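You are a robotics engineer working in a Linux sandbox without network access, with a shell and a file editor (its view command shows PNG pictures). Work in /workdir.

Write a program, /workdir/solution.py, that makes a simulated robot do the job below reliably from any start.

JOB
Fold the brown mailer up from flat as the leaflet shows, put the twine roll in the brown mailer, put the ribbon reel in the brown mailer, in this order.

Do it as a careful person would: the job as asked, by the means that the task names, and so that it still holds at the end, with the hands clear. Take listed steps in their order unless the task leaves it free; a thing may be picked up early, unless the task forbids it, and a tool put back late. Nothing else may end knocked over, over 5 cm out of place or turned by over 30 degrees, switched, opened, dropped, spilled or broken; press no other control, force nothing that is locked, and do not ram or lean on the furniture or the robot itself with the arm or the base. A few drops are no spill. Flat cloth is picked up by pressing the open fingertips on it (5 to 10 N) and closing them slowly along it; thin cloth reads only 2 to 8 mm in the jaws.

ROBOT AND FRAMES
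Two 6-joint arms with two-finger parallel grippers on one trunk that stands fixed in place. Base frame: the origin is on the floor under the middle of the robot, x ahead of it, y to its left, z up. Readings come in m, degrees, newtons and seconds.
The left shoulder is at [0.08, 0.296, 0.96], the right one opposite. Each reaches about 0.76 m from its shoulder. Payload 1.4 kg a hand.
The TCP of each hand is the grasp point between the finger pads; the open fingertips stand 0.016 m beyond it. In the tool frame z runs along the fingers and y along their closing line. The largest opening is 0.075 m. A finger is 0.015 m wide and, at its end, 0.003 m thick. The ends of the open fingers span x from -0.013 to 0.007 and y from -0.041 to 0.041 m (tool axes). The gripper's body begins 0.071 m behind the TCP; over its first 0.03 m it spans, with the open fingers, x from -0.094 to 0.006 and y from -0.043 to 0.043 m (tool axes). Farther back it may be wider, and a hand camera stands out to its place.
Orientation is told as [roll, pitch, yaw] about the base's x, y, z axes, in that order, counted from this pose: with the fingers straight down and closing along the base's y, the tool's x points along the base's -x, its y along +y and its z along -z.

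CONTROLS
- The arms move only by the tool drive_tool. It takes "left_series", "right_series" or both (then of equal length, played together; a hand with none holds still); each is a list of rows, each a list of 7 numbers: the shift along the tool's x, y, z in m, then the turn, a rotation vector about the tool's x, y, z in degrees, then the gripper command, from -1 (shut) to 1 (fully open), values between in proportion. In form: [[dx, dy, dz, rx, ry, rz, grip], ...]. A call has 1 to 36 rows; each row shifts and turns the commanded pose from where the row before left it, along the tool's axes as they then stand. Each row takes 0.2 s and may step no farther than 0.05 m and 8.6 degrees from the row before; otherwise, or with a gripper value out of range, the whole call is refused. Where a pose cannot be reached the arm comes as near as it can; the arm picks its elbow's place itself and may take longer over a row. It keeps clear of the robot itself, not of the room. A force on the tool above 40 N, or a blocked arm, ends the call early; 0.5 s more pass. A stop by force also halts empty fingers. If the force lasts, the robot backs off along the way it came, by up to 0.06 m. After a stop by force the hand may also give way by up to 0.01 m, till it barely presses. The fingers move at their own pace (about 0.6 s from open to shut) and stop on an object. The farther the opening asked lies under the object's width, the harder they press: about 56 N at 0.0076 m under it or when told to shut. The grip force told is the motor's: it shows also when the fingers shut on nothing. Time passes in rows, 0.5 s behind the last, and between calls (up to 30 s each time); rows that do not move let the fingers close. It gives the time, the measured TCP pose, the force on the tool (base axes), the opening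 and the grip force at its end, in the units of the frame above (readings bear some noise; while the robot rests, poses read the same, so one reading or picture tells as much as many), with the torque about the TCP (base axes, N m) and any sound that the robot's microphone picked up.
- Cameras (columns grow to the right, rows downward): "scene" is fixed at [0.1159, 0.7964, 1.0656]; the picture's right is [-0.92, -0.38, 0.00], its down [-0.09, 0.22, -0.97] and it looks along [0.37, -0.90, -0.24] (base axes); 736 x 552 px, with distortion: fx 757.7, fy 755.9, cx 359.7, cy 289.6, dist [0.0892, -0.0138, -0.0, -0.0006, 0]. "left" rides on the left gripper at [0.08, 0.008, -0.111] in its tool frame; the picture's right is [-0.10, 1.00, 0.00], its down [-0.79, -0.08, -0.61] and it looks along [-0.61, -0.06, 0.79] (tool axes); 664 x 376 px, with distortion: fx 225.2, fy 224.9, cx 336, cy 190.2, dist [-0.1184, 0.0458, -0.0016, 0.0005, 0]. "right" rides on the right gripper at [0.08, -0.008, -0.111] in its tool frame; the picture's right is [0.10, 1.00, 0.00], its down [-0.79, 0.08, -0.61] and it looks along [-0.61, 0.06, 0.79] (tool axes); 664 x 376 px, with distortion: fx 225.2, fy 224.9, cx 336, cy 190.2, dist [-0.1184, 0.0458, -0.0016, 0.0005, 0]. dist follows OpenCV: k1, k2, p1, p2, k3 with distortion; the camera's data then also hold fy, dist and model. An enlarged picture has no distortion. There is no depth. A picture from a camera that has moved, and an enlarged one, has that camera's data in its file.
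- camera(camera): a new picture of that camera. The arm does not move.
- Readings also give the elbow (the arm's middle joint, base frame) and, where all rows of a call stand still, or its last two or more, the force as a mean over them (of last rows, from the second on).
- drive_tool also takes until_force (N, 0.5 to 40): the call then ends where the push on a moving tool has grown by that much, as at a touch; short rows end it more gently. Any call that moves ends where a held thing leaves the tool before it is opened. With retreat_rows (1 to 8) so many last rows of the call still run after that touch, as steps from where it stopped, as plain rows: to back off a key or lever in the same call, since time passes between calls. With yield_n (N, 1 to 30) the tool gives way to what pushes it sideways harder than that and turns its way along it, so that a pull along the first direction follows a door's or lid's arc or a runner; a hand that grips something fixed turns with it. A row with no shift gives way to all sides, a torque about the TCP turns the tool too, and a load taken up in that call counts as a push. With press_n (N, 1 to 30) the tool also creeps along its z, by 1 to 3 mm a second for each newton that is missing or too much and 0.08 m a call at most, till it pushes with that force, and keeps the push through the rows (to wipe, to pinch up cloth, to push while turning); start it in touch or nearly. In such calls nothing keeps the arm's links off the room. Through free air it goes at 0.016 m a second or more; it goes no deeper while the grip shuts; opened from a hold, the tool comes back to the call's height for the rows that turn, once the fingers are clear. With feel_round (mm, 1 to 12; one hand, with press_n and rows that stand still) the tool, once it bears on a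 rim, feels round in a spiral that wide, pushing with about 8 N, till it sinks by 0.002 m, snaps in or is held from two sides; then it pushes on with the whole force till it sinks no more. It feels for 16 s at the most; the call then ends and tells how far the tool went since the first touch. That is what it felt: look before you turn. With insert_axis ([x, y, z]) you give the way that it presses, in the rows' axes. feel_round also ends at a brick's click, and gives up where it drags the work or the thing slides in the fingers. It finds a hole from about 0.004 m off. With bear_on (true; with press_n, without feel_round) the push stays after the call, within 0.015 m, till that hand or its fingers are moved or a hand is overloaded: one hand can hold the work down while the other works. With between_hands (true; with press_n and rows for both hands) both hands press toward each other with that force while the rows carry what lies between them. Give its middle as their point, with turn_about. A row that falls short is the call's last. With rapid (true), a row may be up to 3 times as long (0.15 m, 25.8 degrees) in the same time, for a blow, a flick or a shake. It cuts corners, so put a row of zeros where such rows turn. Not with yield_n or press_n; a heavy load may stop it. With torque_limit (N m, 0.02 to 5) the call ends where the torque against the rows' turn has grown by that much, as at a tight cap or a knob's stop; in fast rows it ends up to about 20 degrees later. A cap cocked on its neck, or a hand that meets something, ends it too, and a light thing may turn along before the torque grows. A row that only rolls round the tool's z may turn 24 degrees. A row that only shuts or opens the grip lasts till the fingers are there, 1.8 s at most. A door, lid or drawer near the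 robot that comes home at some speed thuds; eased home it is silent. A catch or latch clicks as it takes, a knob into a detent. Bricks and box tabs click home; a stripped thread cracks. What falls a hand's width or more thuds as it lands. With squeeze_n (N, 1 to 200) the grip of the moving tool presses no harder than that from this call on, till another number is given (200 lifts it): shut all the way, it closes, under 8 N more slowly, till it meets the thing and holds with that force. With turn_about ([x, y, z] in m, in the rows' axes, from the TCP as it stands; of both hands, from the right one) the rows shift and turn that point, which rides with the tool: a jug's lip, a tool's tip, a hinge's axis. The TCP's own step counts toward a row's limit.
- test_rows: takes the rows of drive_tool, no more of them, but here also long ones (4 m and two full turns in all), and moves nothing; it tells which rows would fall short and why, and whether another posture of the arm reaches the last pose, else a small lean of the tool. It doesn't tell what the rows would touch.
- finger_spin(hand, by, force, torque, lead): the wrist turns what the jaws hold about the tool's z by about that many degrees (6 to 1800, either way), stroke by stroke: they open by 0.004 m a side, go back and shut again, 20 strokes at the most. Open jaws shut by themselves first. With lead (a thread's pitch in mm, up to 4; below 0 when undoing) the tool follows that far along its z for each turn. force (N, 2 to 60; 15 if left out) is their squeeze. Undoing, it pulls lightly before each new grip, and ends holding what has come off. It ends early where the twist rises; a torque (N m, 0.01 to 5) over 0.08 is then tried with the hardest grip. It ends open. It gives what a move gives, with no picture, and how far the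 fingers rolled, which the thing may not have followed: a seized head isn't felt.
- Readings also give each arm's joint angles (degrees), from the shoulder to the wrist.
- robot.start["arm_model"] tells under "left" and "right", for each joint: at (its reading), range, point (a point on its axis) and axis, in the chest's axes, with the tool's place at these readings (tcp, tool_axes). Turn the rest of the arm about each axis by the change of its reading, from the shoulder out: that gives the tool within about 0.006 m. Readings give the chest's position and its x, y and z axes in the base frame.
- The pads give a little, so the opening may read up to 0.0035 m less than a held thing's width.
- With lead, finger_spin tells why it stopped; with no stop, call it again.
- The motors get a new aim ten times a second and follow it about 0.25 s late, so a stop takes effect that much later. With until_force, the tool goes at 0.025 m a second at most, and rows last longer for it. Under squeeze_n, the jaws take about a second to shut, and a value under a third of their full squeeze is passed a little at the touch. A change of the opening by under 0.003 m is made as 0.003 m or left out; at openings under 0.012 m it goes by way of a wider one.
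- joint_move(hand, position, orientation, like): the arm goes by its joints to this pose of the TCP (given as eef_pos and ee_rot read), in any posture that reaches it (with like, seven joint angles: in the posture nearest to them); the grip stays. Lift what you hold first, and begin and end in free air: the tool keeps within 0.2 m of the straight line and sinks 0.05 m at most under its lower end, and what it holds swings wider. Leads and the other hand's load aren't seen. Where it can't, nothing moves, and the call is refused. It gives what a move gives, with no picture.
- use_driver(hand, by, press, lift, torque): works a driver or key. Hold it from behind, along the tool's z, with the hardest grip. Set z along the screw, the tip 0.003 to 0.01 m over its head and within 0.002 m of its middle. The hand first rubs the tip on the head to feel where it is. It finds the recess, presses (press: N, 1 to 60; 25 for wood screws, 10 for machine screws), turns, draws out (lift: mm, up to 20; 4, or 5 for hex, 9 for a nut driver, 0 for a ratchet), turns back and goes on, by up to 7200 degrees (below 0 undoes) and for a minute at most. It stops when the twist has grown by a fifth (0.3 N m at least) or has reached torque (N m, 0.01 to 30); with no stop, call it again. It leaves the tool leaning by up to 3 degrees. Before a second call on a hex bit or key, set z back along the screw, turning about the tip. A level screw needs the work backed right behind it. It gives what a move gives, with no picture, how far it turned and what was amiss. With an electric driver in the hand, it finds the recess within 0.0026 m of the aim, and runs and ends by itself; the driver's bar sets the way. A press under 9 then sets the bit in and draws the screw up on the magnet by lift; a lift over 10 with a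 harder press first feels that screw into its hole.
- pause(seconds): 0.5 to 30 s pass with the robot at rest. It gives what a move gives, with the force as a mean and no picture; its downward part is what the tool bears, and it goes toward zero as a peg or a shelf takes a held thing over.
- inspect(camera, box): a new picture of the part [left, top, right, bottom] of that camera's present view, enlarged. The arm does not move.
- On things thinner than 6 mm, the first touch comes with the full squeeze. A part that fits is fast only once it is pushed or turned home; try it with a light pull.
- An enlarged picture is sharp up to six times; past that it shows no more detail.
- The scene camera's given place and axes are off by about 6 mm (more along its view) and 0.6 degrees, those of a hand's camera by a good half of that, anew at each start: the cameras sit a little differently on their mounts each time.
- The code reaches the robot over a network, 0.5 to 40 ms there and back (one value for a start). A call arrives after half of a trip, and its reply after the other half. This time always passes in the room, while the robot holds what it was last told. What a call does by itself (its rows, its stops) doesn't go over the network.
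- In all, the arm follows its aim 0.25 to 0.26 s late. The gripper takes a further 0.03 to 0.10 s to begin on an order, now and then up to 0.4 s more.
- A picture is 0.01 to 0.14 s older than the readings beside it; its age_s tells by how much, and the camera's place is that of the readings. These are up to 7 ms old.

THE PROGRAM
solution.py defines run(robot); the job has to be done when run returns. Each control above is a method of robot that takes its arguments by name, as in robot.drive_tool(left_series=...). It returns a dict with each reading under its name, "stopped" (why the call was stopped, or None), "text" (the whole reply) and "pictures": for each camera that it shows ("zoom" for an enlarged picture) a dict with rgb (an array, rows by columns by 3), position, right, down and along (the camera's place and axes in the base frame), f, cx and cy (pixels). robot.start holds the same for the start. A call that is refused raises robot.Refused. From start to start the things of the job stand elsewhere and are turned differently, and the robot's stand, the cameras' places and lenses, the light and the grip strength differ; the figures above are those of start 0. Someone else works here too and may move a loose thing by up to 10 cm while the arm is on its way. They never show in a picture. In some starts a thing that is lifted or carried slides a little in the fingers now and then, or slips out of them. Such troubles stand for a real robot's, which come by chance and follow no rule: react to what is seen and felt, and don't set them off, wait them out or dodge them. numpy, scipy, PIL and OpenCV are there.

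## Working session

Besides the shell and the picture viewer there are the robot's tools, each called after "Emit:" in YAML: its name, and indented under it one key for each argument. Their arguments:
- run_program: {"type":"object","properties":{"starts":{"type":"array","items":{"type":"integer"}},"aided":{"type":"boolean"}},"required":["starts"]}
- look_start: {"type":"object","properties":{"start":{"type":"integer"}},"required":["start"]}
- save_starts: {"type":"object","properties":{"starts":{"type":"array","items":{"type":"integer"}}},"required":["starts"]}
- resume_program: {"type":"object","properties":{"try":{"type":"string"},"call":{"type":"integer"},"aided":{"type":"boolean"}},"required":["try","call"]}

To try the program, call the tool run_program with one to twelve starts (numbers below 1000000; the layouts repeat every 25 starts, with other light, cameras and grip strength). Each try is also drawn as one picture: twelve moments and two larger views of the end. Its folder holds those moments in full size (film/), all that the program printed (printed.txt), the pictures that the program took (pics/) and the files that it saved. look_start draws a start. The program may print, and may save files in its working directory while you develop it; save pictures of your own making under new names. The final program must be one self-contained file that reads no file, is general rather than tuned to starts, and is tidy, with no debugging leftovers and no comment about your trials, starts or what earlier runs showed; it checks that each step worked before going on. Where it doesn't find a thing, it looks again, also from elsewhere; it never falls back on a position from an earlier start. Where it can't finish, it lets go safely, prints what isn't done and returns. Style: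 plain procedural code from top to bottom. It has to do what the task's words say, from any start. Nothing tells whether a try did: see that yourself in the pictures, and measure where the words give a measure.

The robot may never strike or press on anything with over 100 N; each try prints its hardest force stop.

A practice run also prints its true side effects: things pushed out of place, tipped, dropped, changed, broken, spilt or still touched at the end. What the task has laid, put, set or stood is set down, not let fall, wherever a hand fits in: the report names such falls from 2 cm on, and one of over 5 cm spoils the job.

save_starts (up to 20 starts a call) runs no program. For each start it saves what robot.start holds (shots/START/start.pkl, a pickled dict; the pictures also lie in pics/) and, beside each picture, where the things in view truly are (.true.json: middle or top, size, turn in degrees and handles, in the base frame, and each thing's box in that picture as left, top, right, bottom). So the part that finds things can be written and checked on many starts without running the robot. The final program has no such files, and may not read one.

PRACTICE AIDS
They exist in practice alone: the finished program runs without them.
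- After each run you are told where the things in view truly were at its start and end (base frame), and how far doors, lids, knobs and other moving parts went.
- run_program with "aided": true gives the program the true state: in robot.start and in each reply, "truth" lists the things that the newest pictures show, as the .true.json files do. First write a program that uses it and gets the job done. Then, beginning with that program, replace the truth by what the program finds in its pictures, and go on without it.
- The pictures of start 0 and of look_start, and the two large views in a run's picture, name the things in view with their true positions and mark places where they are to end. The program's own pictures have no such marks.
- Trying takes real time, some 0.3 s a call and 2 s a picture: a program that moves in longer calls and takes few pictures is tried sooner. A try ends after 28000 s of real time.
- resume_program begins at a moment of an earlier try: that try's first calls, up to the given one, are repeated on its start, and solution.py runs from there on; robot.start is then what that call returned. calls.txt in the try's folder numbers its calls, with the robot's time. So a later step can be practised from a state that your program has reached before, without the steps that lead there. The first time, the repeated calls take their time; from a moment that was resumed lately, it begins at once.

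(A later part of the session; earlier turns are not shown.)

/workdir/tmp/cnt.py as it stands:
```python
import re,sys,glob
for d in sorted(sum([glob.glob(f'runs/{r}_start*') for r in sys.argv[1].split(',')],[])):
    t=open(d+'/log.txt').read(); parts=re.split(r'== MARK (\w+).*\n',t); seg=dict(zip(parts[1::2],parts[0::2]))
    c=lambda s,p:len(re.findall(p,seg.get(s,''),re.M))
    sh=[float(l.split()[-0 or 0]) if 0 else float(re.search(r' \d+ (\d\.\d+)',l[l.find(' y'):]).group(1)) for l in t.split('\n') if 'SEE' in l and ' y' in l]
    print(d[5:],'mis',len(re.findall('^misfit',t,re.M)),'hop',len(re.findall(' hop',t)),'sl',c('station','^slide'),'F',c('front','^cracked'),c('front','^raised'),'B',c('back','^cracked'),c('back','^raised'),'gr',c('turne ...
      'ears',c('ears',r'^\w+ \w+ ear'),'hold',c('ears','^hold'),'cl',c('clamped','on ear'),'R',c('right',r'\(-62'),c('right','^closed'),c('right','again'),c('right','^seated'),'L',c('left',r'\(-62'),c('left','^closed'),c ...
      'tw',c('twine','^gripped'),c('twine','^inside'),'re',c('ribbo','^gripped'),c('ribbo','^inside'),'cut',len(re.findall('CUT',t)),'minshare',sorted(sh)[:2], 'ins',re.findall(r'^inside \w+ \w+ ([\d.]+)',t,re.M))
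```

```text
truly, parts that move: brown mailer right back ear turns from 90 (shut) to 0 (open) degrees: 0 at the start, 0 to 145.5 on the way, 89.4 at the end; brown mailer right lid wing turns from 90 (shut) to 0 (open) degrees: 0 at the start, -1.5 to 0.5 on the way, -1.2 at the end; brown mailer right wall top turns from 90 (shut) to 0 (open) degrees: -0 at the start, -0.6 to 98.5 on the way, 93.5 at the end; brown mailer right inner wall turns from 90 (shut) to 0 (open) degrees: 0 at the start, -0.3 to 110 on the way, 85.7 at the end; brown mailer right outer wall turns from 90 (shut) to 0 (open) degrees: -0 at the start, -0.3 to 90.5 on the way, 89.5 at the end; brown mailer back wall turns from 90 (shut) to 0 (open) degrees: -0 at the start, -0.3 to 127.8 on the way, 90 at the end; brown mailer front wall turns from 90 (shut) to 0 (open) degrees: 0 at the start, 0 to 144.8 on the way, 89.4 at the end; brown mailer lid turns from 90 (shut) to 0 (open) degrees: -0 at the start, -12.6 to 13.1 on the way, -0.2 at the end
The mailer is folded, with the twine roll and the ribbon reel in it.

start 307: the program ran to its end; ended at 1242 s after 821 calls; force stops 3, the hardest at 40 N; side effects: none; picture: runs/073_start307/film.png
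truly, at the start (base frame, m): brown mailer middle [0.471, -0.063, 0.741], turned -99.0 degrees; twine roll middle [0.587, 0.18, 0.759], turned -6.0 degrees; brown mailer inside top [0.475, -0.064, 0.743], turned -99.0 degrees; ribbon reel middle [0.513, -0.317, 0.75], turned -73.0 degrees; brown mailer right inner wall middle [0.444, -0.235, 0.741], turned to -0.0 degrees (shut 90.0, open 0.0); brown mailer right front ear middle [0.379, -0.158, 0.741], turned to -0.0 degrees (shut 90.0, open 0.0); brown mailer right wall top middle [0.449, -0.207, 0.741], turned to -0.0 degrees (shut 90.0, open 0.0); brown mailer right outer wall middle [0.453, -0.177, 0.741], turned to -0.0 degrees (shut 90.0, open 0.0); brown mailer right back ear middle [0.53, -0.181, 0.741], turned to 0.0 degrees (shut 90.0, open 0.0); brown mailer front wall middle [0.394, -0.052, 0.741], turned to 0.0 degrees (shut 90.0, open 0.0); brown mailer back wall middle [0.548, -0.076, 0.741], turned to -0.0 degrees (shut 90.0, open 0.0); brown mailer right lid wing middle [0.61, -0.182, 0.741], turned to 0.0 degrees (shut 90.0, open 0.0); brown mailer lid middle [0.624, -0.087, 0.741], turned to -0.0 degrees (shut 90.0, open 0.0); brown mailer left front ear middle [0.412, 0.054, 0.741], turned to -0.0 degrees (shut 90.0, open 0.0); brown mailer left outer wall middle [0.489, 0.05, 0.741], turned to -0.0 degrees (shut 90.0, open 0.0); wooden tray middle [0.565, 0.495, 0.754], turned -90.0 degrees
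truly, at the end (base frame, m): brown mailer middle [0.479, -0.014, 0.742], turned -99.0 degrees; twine roll middle [0.493, 0.018, 0.762], turned -15.0 degrees; brown mailer inside top [0.483, -0.015, 0.743], turned -99.0 degrees; ribbon reel middle [0.466, -0.04, 0.753], turned -81.0 degrees; brown mailer right lid wing middle [0.521, -0.118, 0.845], turned to 0.2 degrees (shut 90.0, open 0.0); brown mailer right wall top middle [0.466, -0.099, 0.794], turned to 93.1 degrees (shut 90.0, open 0.0); brown mailer right outer wall middle [0.465, -0.102, 0.768], turned to 89.5 degrees (shut 90.0, open 0.0); brown mailer right inner wall middle [0.467, -0.095, 0.768], turned to 86.2 degrees (shut 90.0, open 0.0); brown mailer left wall top middle [0.492, 0.07, 0.794], turned to 95.0 degrees (shut 90.0, open 0.0); brown mailer left lid wing middle [0.551, 0.072, 0.845], turned to 0.2 degrees (shut 90.0, open 0.0); brown mailer left outer wall middle [0.493, 0.073, 0.768], turned to 89.5 degrees (shut 90.0, open 0.0); wooden tray middle [0.565, 0.495, 0.754], turned -90.0 degrees; brown mailer left inner wall middle [0.492, 0.066, 0.768], turned to 84.2 degrees (shut 90.0, open 0.0); brown mailer tuck flap middle [0.538, -0.023, 0.916], turned to 17.0 degrees (shut 90.0, open 0.0); brown mailer left back ear middle [0.521, 0.065, 0.767], turned to 89.4 degrees (shut 90.0, open 0.0); brown mailer lid middle [0.536, -0.023, 0.844], turned to -5.9 degrees (shut 90.0, open 0.0)
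truly, parts that move: brown mailer right inner wall turns from 90 (shut) to 0 (open) degrees: -0 at the start, -0.3 to 109.8 on the way, 86.2 at the end; brown mailer right front ear turns from 90 (shut) to 0 (open) degrees: -0 at the start, -29.1 to 155.4 on the way, 89.4 at the end; brown mailer right wall top turns from 90 (shut) to 0 (open) degrees: -0 at the start, -0.6 to 98 on the way, 93.1 at the end; brown mailer right outer wall turns from 90 (shut) to 0 (open) degrees: -0 at the start, -0.2 to 90.4 on the way, 89.5 at the end; brown mailer right back ear turns from 90 (shut) to 0 (open) degrees: 0 at the start, 0 to 145.2 on the way, 89.4 at the end; brown mailer front wall turns from 90 (shut) to 0 (open) degrees: 0 at the start, 0 to 147.1 on the way, 89.4 at the end; brown mailer back wall turns from 90 (shut) to 0 (open) degrees: -0 at the start, -0.2 to 130.5 on the way, 89.4 at the end; brown mailer right lid wing turns from 90 (shut) to 0 (open) degrees: 0 at the start, 0 to 0.3 on the way, 0.2 at the end
The mailer is folded, with the twine roll and the ribbon reel in it.

start 310: the program ran to its end; ended at 1281 s after 824 calls; force stops 0; side effects: none; picture: runs/073_start310/film.png
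truly, at the start (base frame, m): brown mailer middle [0.405, 0.015, 0.741], turned -76.0 degrees; twine roll middle [0.451, 0.285, 0.759], turned -15.0 degrees; brown mailer inside top [0.409, 0.016, 0.743], turned -76.0 degrees; ribbon reel middle [0.593, -0.149, 0.75], turned -171.0 degrees; brown mailer left inner wall middle [0.364, 0.184, 0.741], turned to -0.0 degrees (shut 90.0, open 0.0); brown mailer left wall top middle [0.371, 0.156, 0.741], turned to -0.0 degrees (shut 90.0, open 0.0); brown mailer left outer wall middle [0.378, 0.127, 0.741], turned to -0.0 degrees (shut 90.0, open 0.0); brown mailer left front ear middle [0.306, 0.101, 0.741], turned to -0.0 degrees (shut 90.0, open 0.0); brown mailer left back ear middle [0.455, 0.138, 0.741], turned to 0.0 degrees (shut 90.0, open 0.0); brown mailer left lid wing middle [0.533, 0.145, 0.741], turned to 0.0 degrees (shut 90.0, open 0.0); brown mailer front wall middle [0.33, -0.003, 0.741], turned to 0.0 degrees (shut 90.0, open 0.0); brown mailer back wall middle [0.481, 0.034, 0.741], turned to -0.0 degrees (shut 90.0, open 0.0); brown mailer lid middle [0.555, 0.052, 0.741], turned to -0.0 degrees (shut 90.0, open 0.0); brown mailer right front ear middle [0.356, -0.107, 0.741], turned to -0.0 degrees (shut 90.0, open 0.0); brown mailer right outer wall middle [0.432, -0.096, 0.741], turned to -0.0 degrees (shut 90.0, open 0.0); brown mailer tuck flap middle [0.626, 0.069, 0.741], turned to -0.0 degrees (shut 90.0, open 0.0)
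truly, at the end (base frame, m): brown mailer middle [0.456, 0.009, 0.741], turned -91.0 degrees; twine roll middle [0.465, 0.043, 0.762], turned -16.0 degrees; brown mailer inside top [0.46, 0.009, 0.743], turned -91.0 degrees; ribbon reel middle [0.449, -0.018, 0.753], turned -175.0 degrees; brown mailer left lid wing middle [0.511, 0.104, 0.845], turned to 0.2 degrees (shut 90.0, open 0.0); brown mailer left wall top middle [0.458, 0.094, 0.794], turned to 94.9 degrees (shut 90.0, open 0.0); brown mailer right lid wing middle [0.507, -0.089, 0.845], turned to -0.8 degrees (shut 90.0, open 0.0); brown mailer left outer wall middle [0.458, 0.097, 0.768], turned to 89.5 degrees (shut 90.0, open 0.0); brown mailer right wall top middle [0.454, -0.077, 0.794], turned to 93.0 degrees (shut 90.0, open 0.0); brown mailer left inner wall middle [0.457, 0.09, 0.768], turned to 84.3 degrees (shut 90.0, open 0.0); wooden tray middle [0.465, 0.545, 0.754], turned -90.0 degrees; brown mailer right outer wall middle [0.454, -0.08, 0.768], turned to 89.5 degrees (shut 90.0, open 0.0); brown mailer right inner wall middle [0.454, -0.073, 0.768], turned to 86.2 degrees (shut 90.0, open 0.0); brown mailer tuck flap middle [0.503, 0.008, 0.916], turned to 20.7 degrees (shut 90.0, open 0.0); brown mailer front wall middle [0.404, 0.01, 0.768], turned to 89.5 degrees (shut 90.0, open 0.0); brown mailer lid middle [0.509, 0.007, 0.844], turned to -0.9 degrees (shut 90.0, open 0.0)
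truly, parts that move: brown mailer left inner wall turns from 90 (shut) to 0 (open) degrees: -0 at the start, -0 to 111.6 on the way, 84.3 at the end; brown mailer left wall top turns from 90 (shut) to 0 (open) degrees: -0 at the start, -0.3 to 98.8 on the way, 94.9 at the end; brown mailer left outer wall turns from 90 (shut) to 0 (open) degrees: -0 at the start, -0.3 to 90.5 on the way, 89.5 at the end; brown mailer left front ear turns from 90 (shut) to 0 (open) degrees: -0 at the start, -18.8 to 153.9 on the way, 89.4 at the end; brown mailer left back ear turns from 90 (shut) to 0 (open) degrees: 0 at the start, 0 to 148.5 on the way, 89.4 at the end; brown mailer left lid wing turns from 90 (shut) to 0 (open) degrees: 0 at the start, 0 to 0.4 on the way, 0.2 at the end; brown mailer front wall turns from 90 (shut) to 0 (open) degrees: 0 at the start, 0 to 142.9 on the way, 89.5 at the end; brown mailer back wall turns from 90 (shut) to 0 (open) degrees: -0 at the start, -0.1 to 129.3 on the way, 89.5 at the end
The mailer is folded, with the twine roll and the ribbon reel in it.

start 311: the program ran to its end; ended at 1162 s after 765 calls; force stops 0; side effects: none; picture: runs/073_start311/film.png
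truly, at the start (base frame, m): brown mailer middle [0.358, -0.084, 0.741], turned -109.0 degrees; twine roll middle [0.346, 0.263, 0.759], turned -31.0 degrees; brown mailer inside top [0.362, -0.085, 0.743], turned -109.0 degrees; ribbon reel middle [0.344, -0.329, 0.75], turned -43.0 degrees; brown mailer right wall top middle [0.311, -0.221, 0.741], turned to -0.0 degrees (shut 90.0, open 0.0); brown mailer right inner wall middle [0.302, -0.248, 0.741], turned to -0.0 degrees (shut 90.0, open 0.0); brown mailer right outer wall middle [0.321, -0.193, 0.741], turned to -0.0 degrees (shut 90.0, open 0.0); brown mailer left front ear middle [0.32, 0.042, 0.741], turned to -0.0 degrees (shut 90.0, open 0.0); brown mailer right back ear middle [0.396, -0.21, 0.741], turned to 0.0 degrees (shut 90.0, open 0.0); brown mailer right front ear middle [0.251, -0.161, 0.741], turned to -0.0 degrees (shut 90.0, open 0.0); brown mailer front wall middle [0.284, -0.059, 0.741], turned to 0.0 degrees (shut 90.0, open 0.0); brown mailer left outer wall middle [0.395, 0.025, 0.741], turned to -0.0 degrees (shut 90.0, open 0.0); brown mailer left wall top middle [0.404, 0.053, 0.741], turned to -0.0 degrees (shut 90.0, open 0.0); brown mailer left inner wall middle [0.414, 0.081, 0.741], turned to -0.0 degrees (shut 90.0, open 0.0); brown mailer right lid wing middle [0.474, -0.225, 0.741], turned to 0.0 degrees (shut 90.0, open 0.0); brown mailer back wall middle [0.432, -0.109, 0.741], turned to -0.0 degrees (shut 90.0, open 0.0)
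truly, at the end (base frame, m): brown mailer middle [0.452, -0.02, 0.742], turned -95.0 degrees; twine roll middle [0.466, 0.014, 0.762], turned -37.0 degrees; brown mailer inside top [0.456, -0.02, 0.743], turned -95.0 degrees; ribbon reel middle [0.443, -0.047, 0.753], turned -49.0 degrees; wooden tray middle [0.415, 0.495, 0.754], turned -90.0 degrees; brown mailer right lid wing middle [0.501, -0.121, 0.845], turned to 0.2 degrees (shut 90.0, open 0.0); brown mailer right wall top middle [0.444, -0.104, 0.794], turned to 92.8 degrees (shut 90.0, open 0.0); brown mailer right outer wall middle [0.444, -0.108, 0.768], turned to 89.5 degrees (shut 90.0, open 0.0); brown mailer right inner wall middle [0.445, -0.101, 0.768], turned to 86.4 degrees (shut 90.0, open 0.0); brown mailer right back ear middle [0.474, -0.107, 0.767], turned to 89.4 degrees (shut 90.0, open 0.0); brown mailer left wall top middle [0.46, 0.065, 0.794], turned to 95.0 degrees (shut 90.0, open 0.0); brown mailer left lid wing middle [0.519, 0.071, 0.845], turned to 0.4 degrees (shut 90.0, open 0.0); brown mailer left outer wall middle [0.46, 0.069, 0.768], turned to 89.5 degrees (shut 90.0, open 0.0); brown mailer left inner wall middle [0.459, 0.062, 0.768], turned to 84.2 degrees (shut 90.0, open 0.0); brown mailer tuck flap middle [0.511, -0.025, 0.916], turned to 21.3 degrees (shut 90.0, open 0.0); brown mailer lid middle [0.51, -0.025, 0.844], turned to -6.4 degrees (shut 90.0, open 0.0)
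truly, parts that move: brown mailer right wall top turns from 90 (shut) to 0 (open) degrees: -0 at the start, -0.6 to 95 on the way, 92.8 at the end; brown mailer right inner wall turns from 90 (shut) to 0 (open) degrees: -0 at the start, -0.4 to 109.9 on the way, 86.4 at the end; brown mailer right outer wall turns from 90 (shut) to 0 (open) degrees: -0 at the start, -0.3 to 90.4 on the way, 89.5 at the end; brown mailer left front ear turns from 90 (shut) to 0 (open) degrees: -0 at the start, -22.6 to 152.6 on the way, 89.4 at the end; brown mailer right back ear turns from 90 (shut) to 0 (open) degrees: 0 at the start, 0 to 143.6 on the way, 89.4 at the end; brown mailer right front ear turns from 90 (shut) to 0 (open) degrees: -0 at the start, -22.6 to 155.9 on the way, 89.4 at the end; brown mailer front wall turns from 90 (shut) to 0 (open) degrees: 0 at the start, 0 to 144.3 on the way, 89.3 at the end; brown mailer left outer wall turns from 90 (shut) to 0 (open) degrees: -0 at the start, -0.3 to 90.5 on the way, 89.5 at the end
The mailer is folded, with the twine roll and the ribbon reel in it.

start 313: the program ran to its end; ended at 1125 s after 749 calls; force stops 0; side effects: none; picture: runs/073_start313/film.png
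truly, at the start (base frame, m): brown mailer middle [0.419, 0.014, 0.741], turned -22.0 degrees; twine roll middle [0.48, 0.331, 0.759], turned 38.0 degrees; brown mailer inside top [0.42, 0.017, 0.743], turned -22.0 degrees; ribbon reel middle [0.32, -0.25, 0.75], turned -41.0 degrees; brown mailer front wall middle [0.389, -0.058, 0.741], turned to 0.0 degrees (shut 90.0, open 0.0); brown mailer left front ear middle [0.29, -0.017, 0.741], turned to -0.0 degrees (shut 90.0, open 0.0); wooden tray middle [0.465, 0.595, 0.754], turned -90.0 degrees; brown mailer left outer wall middle [0.312, 0.057, 0.741], turned to -0.0 degrees (shut 90.0, open 0.0); brown mailer right front ear middle [0.489, -0.098, 0.741], turned to -0.0 degrees (shut 90.0, open 0.0); brown mailer left wall top middle [0.285, 0.069, 0.741], turned to -0.0 degrees (shut 90.0, open 0.0); brown mailer left inner wall middle [0.258, 0.08, 0.741], turned to -0.0 degrees (shut 90.0, open 0.0); brown mailer right outer wall middle [0.525, -0.03, 0.741], turned to -0.0 degrees (shut 90.0, open 0.0); brown mailer back wall middle [0.448, 0.086, 0.741], turned to -0.0 degrees (shut 90.0, open 0.0); brown mailer left back ear middle [0.348, 0.125, 0.741], turned to 0.0 degrees (shut 90.0, open 0.0); brown mailer right wall top middle [0.553, -0.041, 0.741], turned to -0.0 degrees (shut 90.0, open 0.0); brown mailer right inner wall middle [0.58, -0.052, 0.741], turned to -0.0 degrees (shut 90.0, open 0.0)
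truly, at the end (base frame, m): brown mailer middle [0.451, 0.021, 0.742], turned -94.0 degrees; twine roll middle [0.461, 0.055, 0.762], turned 34.0 degrees; brown mailer inside top [0.455, 0.02, 0.743], turned -94.0 degrees; ribbon reel middle [0.441, -0.004, 0.753], turned -45.0 degrees; brown mailer left lid wing middle [0.51, 0.113, 0.845], turned to 0.2 degrees (shut 90.0, open 0.0); brown mailer left wall top middle [0.456, 0.106, 0.794], turned to 95.0 degrees (shut 90.0, open 0.0); brown mailer left outer wall middle [0.457, 0.109, 0.768], turned to 89.5 degrees (shut 90.0, open 0.0); brown mailer right lid wing middle [0.498, -0.079, 0.845], turned to -0.5 degrees (shut 90.0, open 0.0); brown mailer left inner wall middle [0.456, 0.102, 0.768], turned to 84.2 degrees (shut 90.0, open 0.0); brown mailer right wall top middle [0.445, -0.064, 0.794], turned to 93.6 degrees (shut 90.0, open 0.0); brown mailer left back ear middle [0.486, 0.104, 0.767], turned to 89.4 degrees (shut 90.0, open 0.0); brown mailer right outer wall middle [0.445, -0.068, 0.768], turned to 89.5 degrees (shut 90.0, open 0.0); brown mailer right inner wall middle [0.446, -0.06, 0.768], turned to 85.6 degrees (shut 90.0, open 0.0); brown mailer tuck flap middle [0.499, 0.018, 0.917], turned to 13.1 degrees (shut 90.0, open 0.0); wooden tray middle [0.465, 0.595, 0.754], turned -90.0 degrees; brown mailer front wall middle [0.399, 0.024, 0.768], turned to 89.5 degrees (shut 90.0, open 0.0)
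truly, parts that move: brown mailer front wall turns from 90 (shut) to 0 (open) degrees: 0 at the start, 0 to 146.5 on the way, 89.5 at the end; brown mailer left front ear turns from 90 (shut) to 0 (open) degrees: -0 at the start, -27.9 to 153.5 on the way, 89.4 at the end; brown mailer left outer wall turns from 90 (shut) to 0 (open) degrees: -0 at the start, -0.3 to 90.5 on the way, 89.5 at the end; brown mailer right front ear turns from 90 (shut) to 0 (open) degrees: -0 at the start, -27.9 to 151.1 on the way, 89.4 at the end; brown mailer left wall top turns from 90 (shut) to 0 (open) degrees: -0 at the start, -0.1 to 99.4 on the way, 95 at the end; brown mailer left inner wall turns from 90 (shut) to 0 (open) degrees: -0 at the start, -0.1 to 111.1 on the way, 84.2 at the end; brown mailer right outer wall turns from 90 (shut) to 0 (open) degrees: -0 at the start, -0.3 to 90.5 on the way, 89.5 at the end; brown mailer back wall turns from 90 (shut) to 0 (open) degrees: -0 at the start, -0 to 129.6 on the way, 89.5 at the end
The mailer is folded, with the twine roll and the ribbon reel in it.

start 314: the program ran to its end; ended at 1172 s after 750 calls; force stops 0; side effects: none; picture: runs/073_start314/film.png
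truly, at the start (base frame, m): brown mailer middle [0.449, 0.096, 0.741], turned -106.0 degrees; twine roll middle [0.406, 0.307, 0.759], turned 156.0 degrees; brown mailer inside top [0.453, 0.095, 0.743], turned -106.0 degrees; ribbon reel middle [0.534, -0.112, 0.75], turned -5.0 degrees; brown mailer left front ear middle [0.405, 0.22, 0.741], turned to -0.0 degrees (shut 90.0, open 0.0); brown mailer front wall middle [0.374, 0.118, 0.741], turned to 0.0 degrees (shut 90.0, open 0.0); brown mailer left outer wall middle [0.481, 0.207, 0.741], turned to -0.0 degrees (shut 90.0, open 0.0); brown mailer left wall top middle [0.489, 0.235, 0.741], turned to -0.0 degrees (shut 90.0, open 0.0); brown mailer left inner wall middle [0.497, 0.263, 0.741], turned to -0.0 degrees (shut 90.0, open 0.0); brown mailer right front ear middle [0.346, 0.014, 0.741], turned to -0.0 degrees (shut 90.0, open 0.0); brown mailer left back ear middle [0.552, 0.178, 0.741], turned to 0.0 degrees (shut 90.0, open 0.0); brown mailer back wall middle [0.524, 0.074, 0.741], turned to -0.0 degrees (shut 90.0, open 0.0); brown mailer right outer wall middle [0.417, -0.014, 0.741], turned to -0.0 degrees (shut 90.0, open 0.0); brown mailer right wall top middle [0.409, -0.043, 0.741], turned to -0.0 degrees (shut 90.0, open 0.0); brown mailer right back ear middle [0.493, -0.028, 0.741], turned to 0.0 degrees (shut 90.0, open 0.0); brown mailer right inner wall middle [0.401, -0.071, 0.741], turned to -0.0 degrees (shut 90.0, open 0.0)
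truly, at the end (base frame, m): brown mailer middle [0.455, 0.024, 0.742], turned -97.0 degrees; twine roll middle [0.466, 0.058, 0.762], turned 150.0 degrees; brown mailer inside top [0.459, 0.023, 0.743], turned -97.0 degrees; ribbon reel middle [0.45, -0.003, 0.753], turned -11.0 degrees; brown mailer left wall top middle [0.465, 0.108, 0.794], turned to 95.0 degrees (shut 90.0, open 0.0); brown mailer left lid wing middle [0.519, 0.113, 0.845], turned to 0.1 degrees (shut 90.0, open 0.0); brown mailer left outer wall middle [0.466, 0.112, 0.768], turned to 89.5 degrees (shut 90.0, open 0.0); brown mailer right lid wing middle [0.497, -0.078, 0.845], turned to -1.2 degrees (shut 90.0, open 0.0); brown mailer left inner wall middle [0.465, 0.104, 0.768], turned to 84.2 degrees (shut 90.0, open 0.0); brown mailer right wall top middle [0.445, -0.061, 0.794], turned to 93.7 degrees (shut 90.0, open 0.0); brown mailer right outer wall middle [0.445, -0.064, 0.768], turned to 89.5 degrees (shut 90.0, open 0.0); brown mailer right inner wall middle [0.446, -0.057, 0.768], turned to 85.5 degrees (shut 90.0, open 0.0); brown mailer tuck flap middle [0.505, 0.018, 0.917], turned to 12.8 degrees (shut 90.0, open 0.0); brown mailer right back ear middle [0.474, -0.064, 0.767], turned to 89.4 degrees (shut 90.0, open 0.0); brown mailer front wall middle [0.404, 0.03, 0.768], turned to 89.4 degrees (shut 90.0, open 0.0); brown mailer lid middle [0.508, 0.017, 0.844], turned to -1.2 degrees (shut 90.0, open 0.0)
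truly, parts that move: brown mailer left front ear turns from 90 (shut) to 0 (open) degrees: -0 at the start, -35 to 153.7 on the way, 89.4 at the end; brown mailer front wall turns from 90 (shut) to 0 (open) degrees: 0 at the start, 0 to 148.4 on the way, 89.4 at the end; brown mailer left outer wall turns from 90 (shut) to 0 (open) degrees: -0 at the start, -0.2 to 90.5 on the way, 89.5 at the end; brown mailer left wall top turns from 90 (shut) to 0 (open) degrees: -0 at the start, -0.3 to 98.8 on the way, 95 at the end; brown mailer left inner wall turns from 90 (shut) to 0 (open) degrees: -0 at the start, -0.1 to 110.5 on the way, 84.2 at the end; brown mailer right front ear turns from 90 (shut) to 0 (open) degrees: -0 at the start, -35 to 153 on the way, 89.4 at the end; brown mailer left back ear turns from 90 (shut) to 0 (open) degrees: 0 at the start, -0.2 to 147.5 on the way, 89.4 at the end; brown mailer back wall turns from 90 (shut) to 0 (open) degrees: -0 at the start, -0.1 to 128.7 on the way, 89.7 at the end
The mailer is folded, with the twine roll and the ribbon reel in it.

start 321: the program ran to its end; ended at 1301 s after 849 calls; force stops 0; side effects: none; picture: runs/073_start321/film.png
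truly, at the start (base frame, m): brown mailer middle [0.521, -0.139, 0.741], turned 114.0 degrees; twine roll middle [0.442, 0.263, 0.759], turned -50.0 degrees; brown mailer inside top [0.517, -0.141, 0.743], turned 114.0 degrees; ribbon reel middle [0.344, -0.349, 0.75], turned 116.0 degrees; brown mailer tuck flap middle [0.313, -0.231, 0.741], turned to -0.0 degrees (shut 90.0, open 0.0); brown mailer lid middle [0.379, -0.202, 0.741], turned to -0.0 degrees (shut 90.0, open 0.0); wooden tray middle [0.465, 0.495, 0.754], turned -90.0 degrees; brown mailer right lid wing middle [0.34, -0.114, 0.741], turned to 0.0 degrees (shut 90.0, open 0.0); brown mailer left lid wing middle [0.417, -0.29, 0.741], turned to 0.0 degrees (shut 90.0, open 0.0); brown mailer back wall middle [0.449, -0.171, 0.741], turned to -0.0 degrees (shut 90.0, open 0.0); brown mailer right back ear middle [0.408, -0.072, 0.741], turned to 0.0 degrees (shut 90.0, open 0.0); brown mailer left back ear middle [0.494, -0.268, 0.741], turned to 0.0 degrees (shut 90.0, open 0.0); brown mailer right outer wall middle [0.475, -0.034, 0.741], turned to -0.0 degrees (shut 90.0, open 0.0); brown mailer left outer wall middle [0.567, -0.245, 0.741], turned to -0.0 degrees (shut 90.0, open 0.0); brown mailer right wall top middle [0.463, -0.007, 0.741], turned to -0.0 degrees (shut 90.0, open 0.0); brown mailer left wall top middle [0.579, -0.272, 0.741], turned to -0.0 degrees (shut 90.0, open 0.0)
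truly, at the end (base frame, m): brown mailer middle [0.457, -0.01, 0.742], turned -87.0 degrees; twine roll middle [0.465, 0.027, 0.762], turned -48.0 degrees; brown mailer inside top [0.461, -0.009, 0.743], turned -87.0 degrees; ribbon reel middle [0.451, -0.036, 0.753], turned 121.0 degrees; wooden tray middle [0.465, 0.495, 0.754], turned -90.0 degrees; brown mailer right lid wing middle [0.516, -0.103, 0.845], turned to -1.2 degrees (shut 90.0, open 0.0); brown mailer right wall top middle [0.462, -0.095, 0.794], turned to 93.1 degrees (shut 90.0, open 0.0); brown mailer left lid wing middle [0.504, 0.089, 0.845], turned to 0.1 degrees (shut 90.0, open 0.0); brown mailer left wall top middle [0.452, 0.075, 0.794], turned to 95.0 degrees (shut 90.0, open 0.0); brown mailer right outer wall middle [0.462, -0.098, 0.768], turned to 89.5 degrees (shut 90.0, open 0.0); brown mailer right inner wall middle [0.462, -0.091, 0.768], turned to 86.1 degrees (shut 90.0, open 0.0); brown mailer left outer wall middle [0.452, 0.079, 0.768], turned to 89.5 degrees (shut 90.0, open 0.0); brown mailer left inner wall middle [0.453, 0.072, 0.768], turned to 84.2 degrees (shut 90.0, open 0.0); brown mailer tuck flap middle [0.505, -0.007, 0.916], turned to 16.4 degrees (shut 90.0, open 0.0); brown mailer front wall middle [0.406, -0.013, 0.768], turned to 89.6 degrees (shut 90.0, open 0.0); brown mailer lid middle [0.51, -0.007, 0.844], turned to -0.5 degrees (shut 90.0, open 0.0)
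truly, parts that move: brown mailer tuck flap turns from 90 (shut) to 0 (open) degrees: -0 at the start, -0 to 22 on the way, 16.4 at the end; brown mailer lid turns from 90 (shut) to 0 (open) degrees: -0 at the start, -9 to 11.7 on the way, -0.5 at the end; brown mailer right lid wing turns from 90 (shut) to 0 (open) degrees: 0 at the start, -1.5 to 0.5 on the way, -1.2 at the end; brown mailer left lid wing turns from 90 (shut) to 0 (open) degrees: 0 at the start, 0 to 0.4 on the way, 0.1 at the end; brown mailer back wall turns from 90 (shut) to 0 (open) degrees: -0 at the start, -0.1 to 127 on the way, 89.5 at the end; brown mailer right back ear turns from 90 (shut) to 0 (open) degrees: 0 at the start, 0 to 145.3 on the way, 89.4 at the end; brown mailer left back ear turns from 90 (shut) to 0 (open) degrees: 0 at the start, 0 to 140.4 on the way, 89.4 at the end; brown mailer right outer wall turns from 90 (shut) to 0 (open) degrees: -0 at the start, -0.3 to 90.5 on the way, 89.5 at the end
The mailer is folded, with the twine roll and the ribbon reel in it.

start 322: the program ran to its end; ended at 1200 s after 798 calls; force stops 0; side effects: none; picture: runs/073_start322/film.png
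truly, at the start (base frame, m): brown mailer middle [0.383, -0.053, 0.741], turned -93.0 degrees; twine roll middle [0.455, 0.226, 0.759], turned -44.0 degrees; brown mailer inside top [0.387, -0.053, 0.743], turned -93.0 degrees; ribbon reel middle [0.495, -0.304, 0.75], turned -11.0 degrees; brown mailer left front ear middle [0.312, 0.058, 0.741], turned to -0.0 degrees (shut 90.0, open 0.0); brown mailer left outer wall middle [0.389, 0.062, 0.741], turned to -0.0 degrees (shut 90.0, open 0.0); brown mailer left wall top middle [0.391, 0.092, 0.741], turned to -0.0 degrees (shut 90.0, open 0.0); brown mailer left inner wall middle [0.392, 0.121, 0.741], turned to -0.0 degrees (shut 90.0, open 0.0); brown mailer front wall middle [0.305, -0.049, 0.741], turned to 0.0 degrees (shut 90.0, open 0.0); brown mailer left back ear middle [0.465, 0.05, 0.741], turned to 0.0 degrees (shut 90.0, open 0.0); brown mailer back wall middle [0.461, -0.057, 0.741], turned to -0.0 degrees (shut 90.0, open 0.0); brown mailer left lid wing middle [0.543, 0.034, 0.741], turned to 0.0 degrees (shut 90.0, open 0.0); brown mailer right front ear middle [0.3, -0.156, 0.741], turned to -0.0 degrees (shut 90.0, open 0.0); brown mailer right outer wall middle [0.376, -0.168, 0.741], turned to -0.0 degrees (shut 90.0, open 0.0); brown mailer lid middle [0.537, -0.061, 0.741], turned to -0.0 degrees (shut 90.0, open 0.0); brown mailer right back ear middle [0.453, -0.164, 0.741], turned to 0.0 degrees (shut 90.0, open 0.0)
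truly, at the end (base frame, m): brown mailer middle [0.457, 0.011, 0.741], turned -97.0 degrees; twine roll middle [0.472, 0.047, 0.762], turned -54.0 degrees; brown mailer inside top [0.46, 0.011, 0.743], turned -97.0 degrees; ribbon reel middle [0.442, -0.012, 0.753], turned -17.0 degrees; wooden tray middle [0.465, 0.495, 0.754], turned -90.0 degrees; brown mailer right lid wing middle [0.497, -0.09, 0.845], turned to -1.2 degrees (shut 90.0, open 0.0); brown mailer left lid wing middle [0.519, 0.101, 0.845], turned to 0.3 degrees (shut 90.0, open 0.0); brown mailer left wall top middle [0.466, 0.096, 0.794], turned to 94.8 degrees (shut 90.0, open 0.0); brown mailer right wall top middle [0.447, -0.073, 0.794], turned to 93.2 degrees (shut 90.0, open 0.0); brown mailer left outer wall middle [0.467, 0.099, 0.768], turned to 89.5 degrees (shut 90.0, open 0.0); brown mailer right outer wall middle [0.446, -0.077, 0.768], turned to 89.5 degrees (shut 90.0, open 0.0); brown mailer left inner wall middle [0.466, 0.092, 0.768], turned to 84.4 degrees (shut 90.0, open 0.0); brown mailer right inner wall middle [0.447, -0.069, 0.768], turned to 86.0 degrees (shut 90.0, open 0.0); brown mailer tuck flap middle [0.502, 0.006, 0.916], turned to 15.4 degrees (shut 90.0, open 0.0); brown mailer front wall middle [0.405, 0.017, 0.768], turned to 89.6 degrees (shut 90.0, open 0.0); brown mailer lid middle [0.508, 0.005, 0.844], turned to -0.1 degrees (shut 90.0, open 0.0)
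truly, parts that move: brown mailer left front ear turns from 90 (shut) to 0 (open) degrees: -0 at the start, -27.7 to 157.4 on the way, 89.4 at the end; brown mailer left outer wall turns from 90 (shut) to 0 (open) degrees: -0 at the start, -0.3 to 90.5 on the way, 89.5 at the end; brown mailer left wall top turns from 90 (shut) to 0 (open) degrees: -0 at the start, -0.2 to 99.1 on the way, 94.8 at the end; brown mailer left inner wall turns from 90 (shut) to 0 (open) degrees: -0 at the start, -0 to 112.3 on the way, 84.4 at the end; brown mailer front wall turns from 90 (shut) to 0 (open) degrees: 0 at the start, 0 to 146.1 on the way, 89.6 at the end; brown mailer left back ear turns from 90 (shut) to 0 (open) degrees: 0 at the start, 0 to 143.8 on the way, 89.4 at the end; brown mailer back wall turns from 90 (shut) to 0 (open) degrees: -0 at the start, -0.1 to 129.1 on the way, 90 at the end; brown mailer left lid wing turns from 90 (shut) to 0 (open) degrees: 0 at the start, 0 to 0.5 on the way, 0.3 at the end
The mailer is folded, with the twine roll and the ribbon reel in it.

start 324: the program ran to its end; ended at 1116 s after 733 calls; force stops 0; side effects: none; picture: runs/073_start324/film.png
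truly, at the start (base frame, m): brown mailer middle [0.401, 0.101, 0.741], turned -169.0 degrees; twine roll middle [0.308, 0.347, 0.759], turned 122.0 degrees; brown mailer inside top [0.401, 0.097, 0.743], turned -169.0 degrees; ribbon reel middle [0.501, -0.224, 0.75], turned -114.0 degrees; brown mailer right front ear middle [0.281, 0.156, 0.741], turned to -0.0 degrees (shut 90.0, open 0.0); brown mailer front wall middle [0.386, 0.177, 0.741], turned to 0.0 degrees (shut 90.0, open 0.0); brown mailer right outer wall middle [0.288, 0.079, 0.741], turned to -0.0 degrees (shut 90.0, open 0.0); brown mailer right wall top middle [0.258, 0.074, 0.741], turned to -0.0 degrees (shut 90.0, open 0.0); brown mailer left front ear middle [0.492, 0.196, 0.741], turned to -0.0 degrees (shut 90.0, open 0.0); brown mailer right inner wall middle [0.23, 0.068, 0.741], turned to -0.0 degrees (shut 90.0, open 0.0); brown mailer left outer wall middle [0.514, 0.122, 0.741], turned to -0.0 degrees (shut 90.0, open 0.0); brown mailer right back ear middle [0.31, 0.006, 0.741], turned to 0.0 degrees (shut 90.0, open 0.0); brown mailer back wall middle [0.415, 0.024, 0.741], turned to -0.0 degrees (shut 90.0, open 0.0); brown mailer left wall top middle [0.543, 0.128, 0.741], turned to -0.0 degrees (shut 90.0, open 0.0); brown mailer left inner wall middle [0.572, 0.133, 0.741], turned to -0.0 degrees (shut 90.0, open 0.0); brown mailer left back ear middle [0.52, 0.046, 0.741], turned to 0.0 degrees (shut 90.0, open 0.0)
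truly, at the end (base frame, m): brown mailer middle [0.451, 0.028, 0.742], turned -90.0 degrees; twine roll middle [0.462, 0.063, 0.762], turned 124.0 degrees; brown mailer inside top [0.455, 0.028, 0.743], turned -90.0 degrees; ribbon reel middle [0.442, 0.0, 0.753], turned -115.0 degrees; brown mailer left lid wing middle [0.503, 0.124, 0.845], turned to -0.2 degrees (shut 90.0, open 0.0); brown mailer left wall top middle [0.451, 0.113, 0.794], turned to 95.0 degrees (shut 90.0, open 0.0); brown mailer left outer wall middle [0.451, 0.116, 0.768], turned to 89.5 degrees (shut 90.0, open 0.0); brown mailer left inner wall middle [0.451, 0.109, 0.768], turned to 84.2 degrees (shut 90.0, open 0.0); brown mailer right lid wing middle [0.504, -0.068, 0.845], turned to 0.3 degrees (shut 90.0, open 0.0); brown mailer right wall top middle [0.452, -0.058, 0.794], turned to 93.4 degrees (shut 90.0, open 0.0); brown mailer tuck flap middle [0.498, 0.028, 0.916], turned to 15.7 degrees (shut 90.0, open 0.0); brown mailer right outer wall middle [0.452, -0.061, 0.768], turned to 89.5 degrees (shut 90.0, open 0.0); wooden tray middle [0.415, 0.595, 0.754], turned -90.0 degrees; brown mailer right inner wall middle [0.452, -0.054, 0.768], turned to 85.8 degrees (shut 90.0, open 0.0); brown mailer front wall middle [0.399, 0.027, 0.768], turned to 89.4 degrees (shut 90.0, open 0.0); brown mailer lid middle [0.503, 0.028, 0.844], turned to -1.3 degrees (shut 90.0, open 0.0)
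truly, parts that move: brown mailer right front ear turns from 90 (shut) to 0 (open) degrees: -0 at the start, -27.9 to 153.6 on the way, 89.4 at the end; brown mailer front wall turns from 90 (shut) to 0 (open) degrees: 0 at the start, 0 to 146.5 on the way, 89.4 at the end; brown mailer right outer wall turns from 90 (shut) to 0 (open) degrees: -0 at the start, -0.3 to 90.4 on the way, 89.5 at the end; brown mailer right wall top turns from 90 (shut) to 0 (open) degrees: -0 at the start, -0 to 98.1 on the way, 93.4 at the end; brown mailer left front ear turns from 90 (shut) to 0 (open) degrees: -0 at the start, -27.9 to 157.7 on the way, 89.4 at the end; brown mailer right inner wall turns from 90 (shut) to 0 (open) degrees: -0 at the start, -0.3 to 111 on the way, 85.8 at the end; brown mailer left outer wall turns from 90 (shut) to 0 (open) degrees: -0 at the start, -0.3 to 90.5 on the way, 89.5 at the end; brown mailer right back ear turns from 90 (shut) to 0 (open) degrees: 0 at the start, 0 to 143.3 on the way, 89.4 at the end
The mailer is folded, with the twine roll and the ribbon reel in it.

start 315: the program ran to its end; ended at 1158 s after 746 calls; force stops 0; side effects: none; picture: runs/073_start315/film.png
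truly, at the start (base frame, m): brown mailer middle [0.435, -0.091, 0.741], turned -114.0 degrees; twine roll middle [0.579, 0.197, 0.759], turned -14.0 degrees; brown mailer inside top [0.438, -0.093, 0.743], turned -114.0 degrees; ribbon reel middle [0.467, -0.339, 0.75], turned 168.0 degrees; wooden tray middle [0.465, 0.495, 0.754], turned -90.0 degrees; brown mailer right inner wall middle [0.363, -0.249, 0.741], turned to -0.0 degrees (shut 90.0, open 0.0); brown mailer right wall top middle [0.375, -0.223, 0.741], turned to -0.0 degrees (shut 90.0, open 0.0); brown mailer right outer wall middle [0.387, -0.196, 0.741], turned to -0.0 degrees (shut 90.0, open 0.0); brown mailer right front ear middle [0.32, -0.157, 0.741], turned to -0.0 degrees (shut 90.0, open 0.0); brown mailer right back ear middle [0.46, -0.22, 0.741], turned to 0.0 degrees (shut 90.0, open 0.0)
truly, at the end (base frame, m): brown mailer middle [0.448, -0.008, 0.741], turned -96.0 degrees; twine roll middle [0.46, 0.029, 0.762], turned -18.0 degrees; brown mailer inside top [0.452, -0.008, 0.743], turned -96.0 degrees; ribbon reel middle [0.44, -0.031, 0.753], turned 164.0 degrees; brown mailer right lid wing middle [0.491, -0.109, 0.845], turned to -1.2 degrees (shut 90.0, open 0.0); wooden tray middle [0.465, 0.495, 0.754], turned -90.0 degrees; brown mailer right wall top middle [0.44, -0.093, 0.794], turned to 93.2 degrees (shut 90.0, open 0.0); brown mailer right outer wall middle [0.439, -0.096, 0.768], turned to 89.5 degrees (shut 90.0, open 0.0); brown mailer left lid wing middle [0.51, 0.083, 0.845], turned to 0.4 degrees (shut 90.0, open 0.0); brown mailer right inner wall middle [0.44, -0.089, 0.768], turned to 86.1 degrees (shut 90.0, open 0.0); brown mailer left wall top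 middle [0.457, 0.077, 0.794], turned to 94.7 degrees (shut 90.0, open 0.0); brown mailer left outer wall middle [0.457, 0.08, 0.768], turned to 89.5 degrees (shut 90.0, open 0.0); brown mailer left inner wall middle [0.456, 0.073, 0.768], turned to 84.5 degrees (shut 90.0, open 0.0); brown mailer tuck flap middle [0.496, -0.013, 0.917], turned to 13.9 degrees (shut 90.0, open 0.0); brown mailer lid middle [0.5, -0.013, 0.844], turned to -1.0 degrees (shut 90.0, open 0.0); brown mailer front wall middle [0.397, -0.003, 0.768], turned to 89.6 degrees (shut 90.0, open 0.0)
truly, parts that move: brown mailer right inner wall turns from 90 (shut) to 0 (open) degrees: -0 at the start, -0.2 to 110 on the way, 86.1 at the end; brown mailer right wall top turns from 90 (shut) to 0 (open) degrees: -0 at the start, -0.1 to 98.2 on the way, 93.2 at the end; brown mailer right outer wall turns from 90 (shut) to 0 (open) degrees: -0 at the start, -0.3 to 90.4 on the way, 89.5 at the end; brown mailer right front ear turns from 90 (shut) to 0 (open) degrees: -0 at the start, -23.1 to 153.6 on the way, 89.4 at the end; brown mailer right back ear turns from 90 (shut) to 0 (open) degrees: 0 at the start, 0 to 146 on the way, 89.4 at the end; brown mailer left front ear turns from 90 (shut) to 0 (open) degrees: -0 at the start, -23.1 to 157.9 on the way, 89.4 at the end; brown mailer left inner wall turns from 90 (shut) to 0 (open) degrees: -0 at the start, -0 to 111.9 on the way, 84.5 at the end; brown mailer left wall top turns from 90 (shut) to 0 (open) degrees: -0 at the start, -0 to 98.7 on the way, 94.7 at the end
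The mailer is folded, with the twine roll and the ribbon reel in it.
```

```bash
cd /workdir; python3 tmp/cnt.py 073; grep -H CUT runs/073*/log.txt | cut -c6-130; rm -rf src_073; cp -r src src_073; diff <(cat src/[a-x]_*.py) solution.py && echo same
```

```text
073_start302 mis 1 hop 2 sl 2 F 2 1 B 1 1 gr 2 aj 5 ears 4 hold 2 cl 1 R 1 1 0 1 L 1 1 1 1 tw 1 1 re 1 1 cut 0 minshare [0.85, 0.88] ins ['0.91', '1.0']
073_start303 mis 1 hop 2 sl 2 F 2 1 B 1 1 gr 2 aj 4 ears 4 hold 2 cl 1 R 1 1 1 1 L 1 1 2 1 tw 1 1 re 1 1 cut 0 minshare [0.75, 0.8] ins ['1.0', '1.0']
073_start305 mis 1 hop 2 sl 2 F 3 1 B 2 1 gr 2 aj 4 ears 4 hold 2 cl 1 R 1 1 1 1 L 1 1 1 1 tw 1 1 re 1 1 cut 2 minshare [0.87, 0.89] ins ['1.0', '1.0']
073_start307 mis 1 hop 3 sl 2 F 4 1 B 1 1 gr 2 aj 5 ears 4 hold 2 cl 1 R 1 1 0 1 L 1 1 1 1 tw 1 1 re 1 1 cut 9 minshare [0.83, 0.86] ins ['0.99', '1.0']
073_start310 mis 1 hop 3 sl 4 F 2 1 B 2 1 gr 2 aj 4 ears 4 hold 2 cl 1 R 1 1 1 1 L 1 1 2 1 tw 1 1 re 1 1 cut 0 minshare [0.85, 0.9] ins ['1.0', '1.0']
073_start311 mis 1 hop 2 sl 3 F 2 1 B 2 1 gr 2 aj 4 ears 4 hold 2 cl 1 R 1 1 0 1 L 1 1 0 1 tw 1 1 re 1 1 cut 0 minshare [0.81, 0.87] ins ['1.0', '1.0']
073_start313 mis 1 hop 3 sl 1 F 2 1 B 1 1 gr 2 aj 4 ears 4 hold 2 cl 1 R 1 1 1 1 L 1 1 1 1 tw 1 1 re 1 1 cut 0 minshare [0.92, 0.92] ins ['1.0', '1.0']
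073_start314 mis 1 hop 2 sl 2 F 2 1 B 1 1 gr 2 aj 5 ears 4 hold 2 cl 1 R 1 1 0 1 L 1 1 2 1 tw 1 1 re 1 1 cut 0 minshare [0.81, 0.82] ins ['1.0', '1.0']
073_start315 mis 1 hop 2 sl 2 F 2 1 B 1 1 gr 2 aj 4 ears 4 hold 2 cl 1 R 1 1 0 1 L 1 1 3 1 tw 1 1 re 1 1 cut 0 minshare [0.84, 0.92] ins ['1.0', '1.0']
073_start321 mis 1 hop 3 sl 3 F 2 1 B 1 1 gr 2 aj 4 ears 4 hold 2 cl 1 R 2 2 4 1 L 1 1 0 1 tw 1 1 re 1 1 cut 4 minshare [0.84, 0.85] ins ['0.95', '1.0']
073_start322 mis 1 hop 3 sl 2 F 2 1 B 1 1 gr 2 aj 5 ears 4 hold 2 cl 1 R 2 1 0 1 L 1 1 1 1 tw 1 1 re 1 1 cut 0 minshare [0.77, 0.78] ins ['0.96', '1.0']
073_start324 mis 1 hop 3 sl 1 F 2 1 B 1 1 gr 2 aj 4 ears 4 hold 2 cl 1 R 1 1 0 1 L 1 1 0 1 tw 1 1 re 1 1 cut 1 minshare [0.77, 0.85] ins ['0.89', '1.0']
073_start305/log.txt:CUT stopped in row 7 (left hand): the force on the tool passed its limit a []
073_start305/log.txt:CUT None ['n: row 1 (row 1: joint 4 at its end (1 is at the shoulder); short by 0.03 m and 3.0 degrees)'
073_start307/log.txt:CUT stopped in row 7 (left hand): the force on the tool passed its limit a []
073_start307/log.txt:CUT stopped in row 7 (left hand): the force on the tool passed its limit a ["n: row 6 (row 6: the arm ca
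073_start307/log.txt:CUT None ['n: row 1 (row 1: joint 4 at its end (1 is at the shoulder); short by 0.02 m and 6.0 degrees)'
073_start307/log.txt:CUT None ["n: row 4 (row 4: the arm can't take that pose from this posture; short by 0.003 m and 1.0 deg
073_start307/log.txt:CUT stopped in row 1 (left hand): the arm was blocked; the commanded pose  ["n: row 1 (row 1: the arm ca
073_start307/log.txt:CUT stopped in row 4 (left hand): the arm was blocked (hand on something o []
073_start307/log.txt:CUT stopped in row 7 (right hand): the force on the tool passed its limit  []
073_start307/log.txt:CUT None ["an: row 1 (row 1: the arm can't take that pose from this posture; short by 0.0 m and 5.0 degr
073_start307/log.txt:CUT stopped in row 4 (left hand): the held thing left the tool; the comman []
073_start321/log.txt:CUT stopped in row 5 (left hand): the arm was blocked (hand on something o []
073_start321/log.txt:CUT stopped in row 14 (left hand): the arm was blocked (hand on something  []
073_start321/log.txt:CUT stopped in row 22 (left hand): the arm was blocked (hand on something  ["n: row 21 (row 21: the arm 
073_start321/log.txt:CUT stopped in row 5 (right hand): the held thing left the tool; the comma []
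073_start324/log.txt:CUT stopped in row 9 (left hand): the held thing left the tool; the comman []
same
```

```bash
cd /workdir && cat final.sh && ./final.sh && python3 -m py_compile solution.py && wc solution.py && awk 'length>120' solution.py | wc -l && grep -n -i "DEV\|truth\|open(\|start 0\|trial" solution.py | head; python3 -m pyflakes solution.py 2>&1 | head; diff -rq src src_073
```

```text
#!/bin/bash
cat /workdir/src/[a-w]_*.py | grep -v '# DEV' > /workdir/solution.py
 1846 11177 79974 solution.py
0
457:def develop(pic, camera):
478:    return develop(reply['pictures'][camera], camera)
python3.13: No module named pyflakes
```

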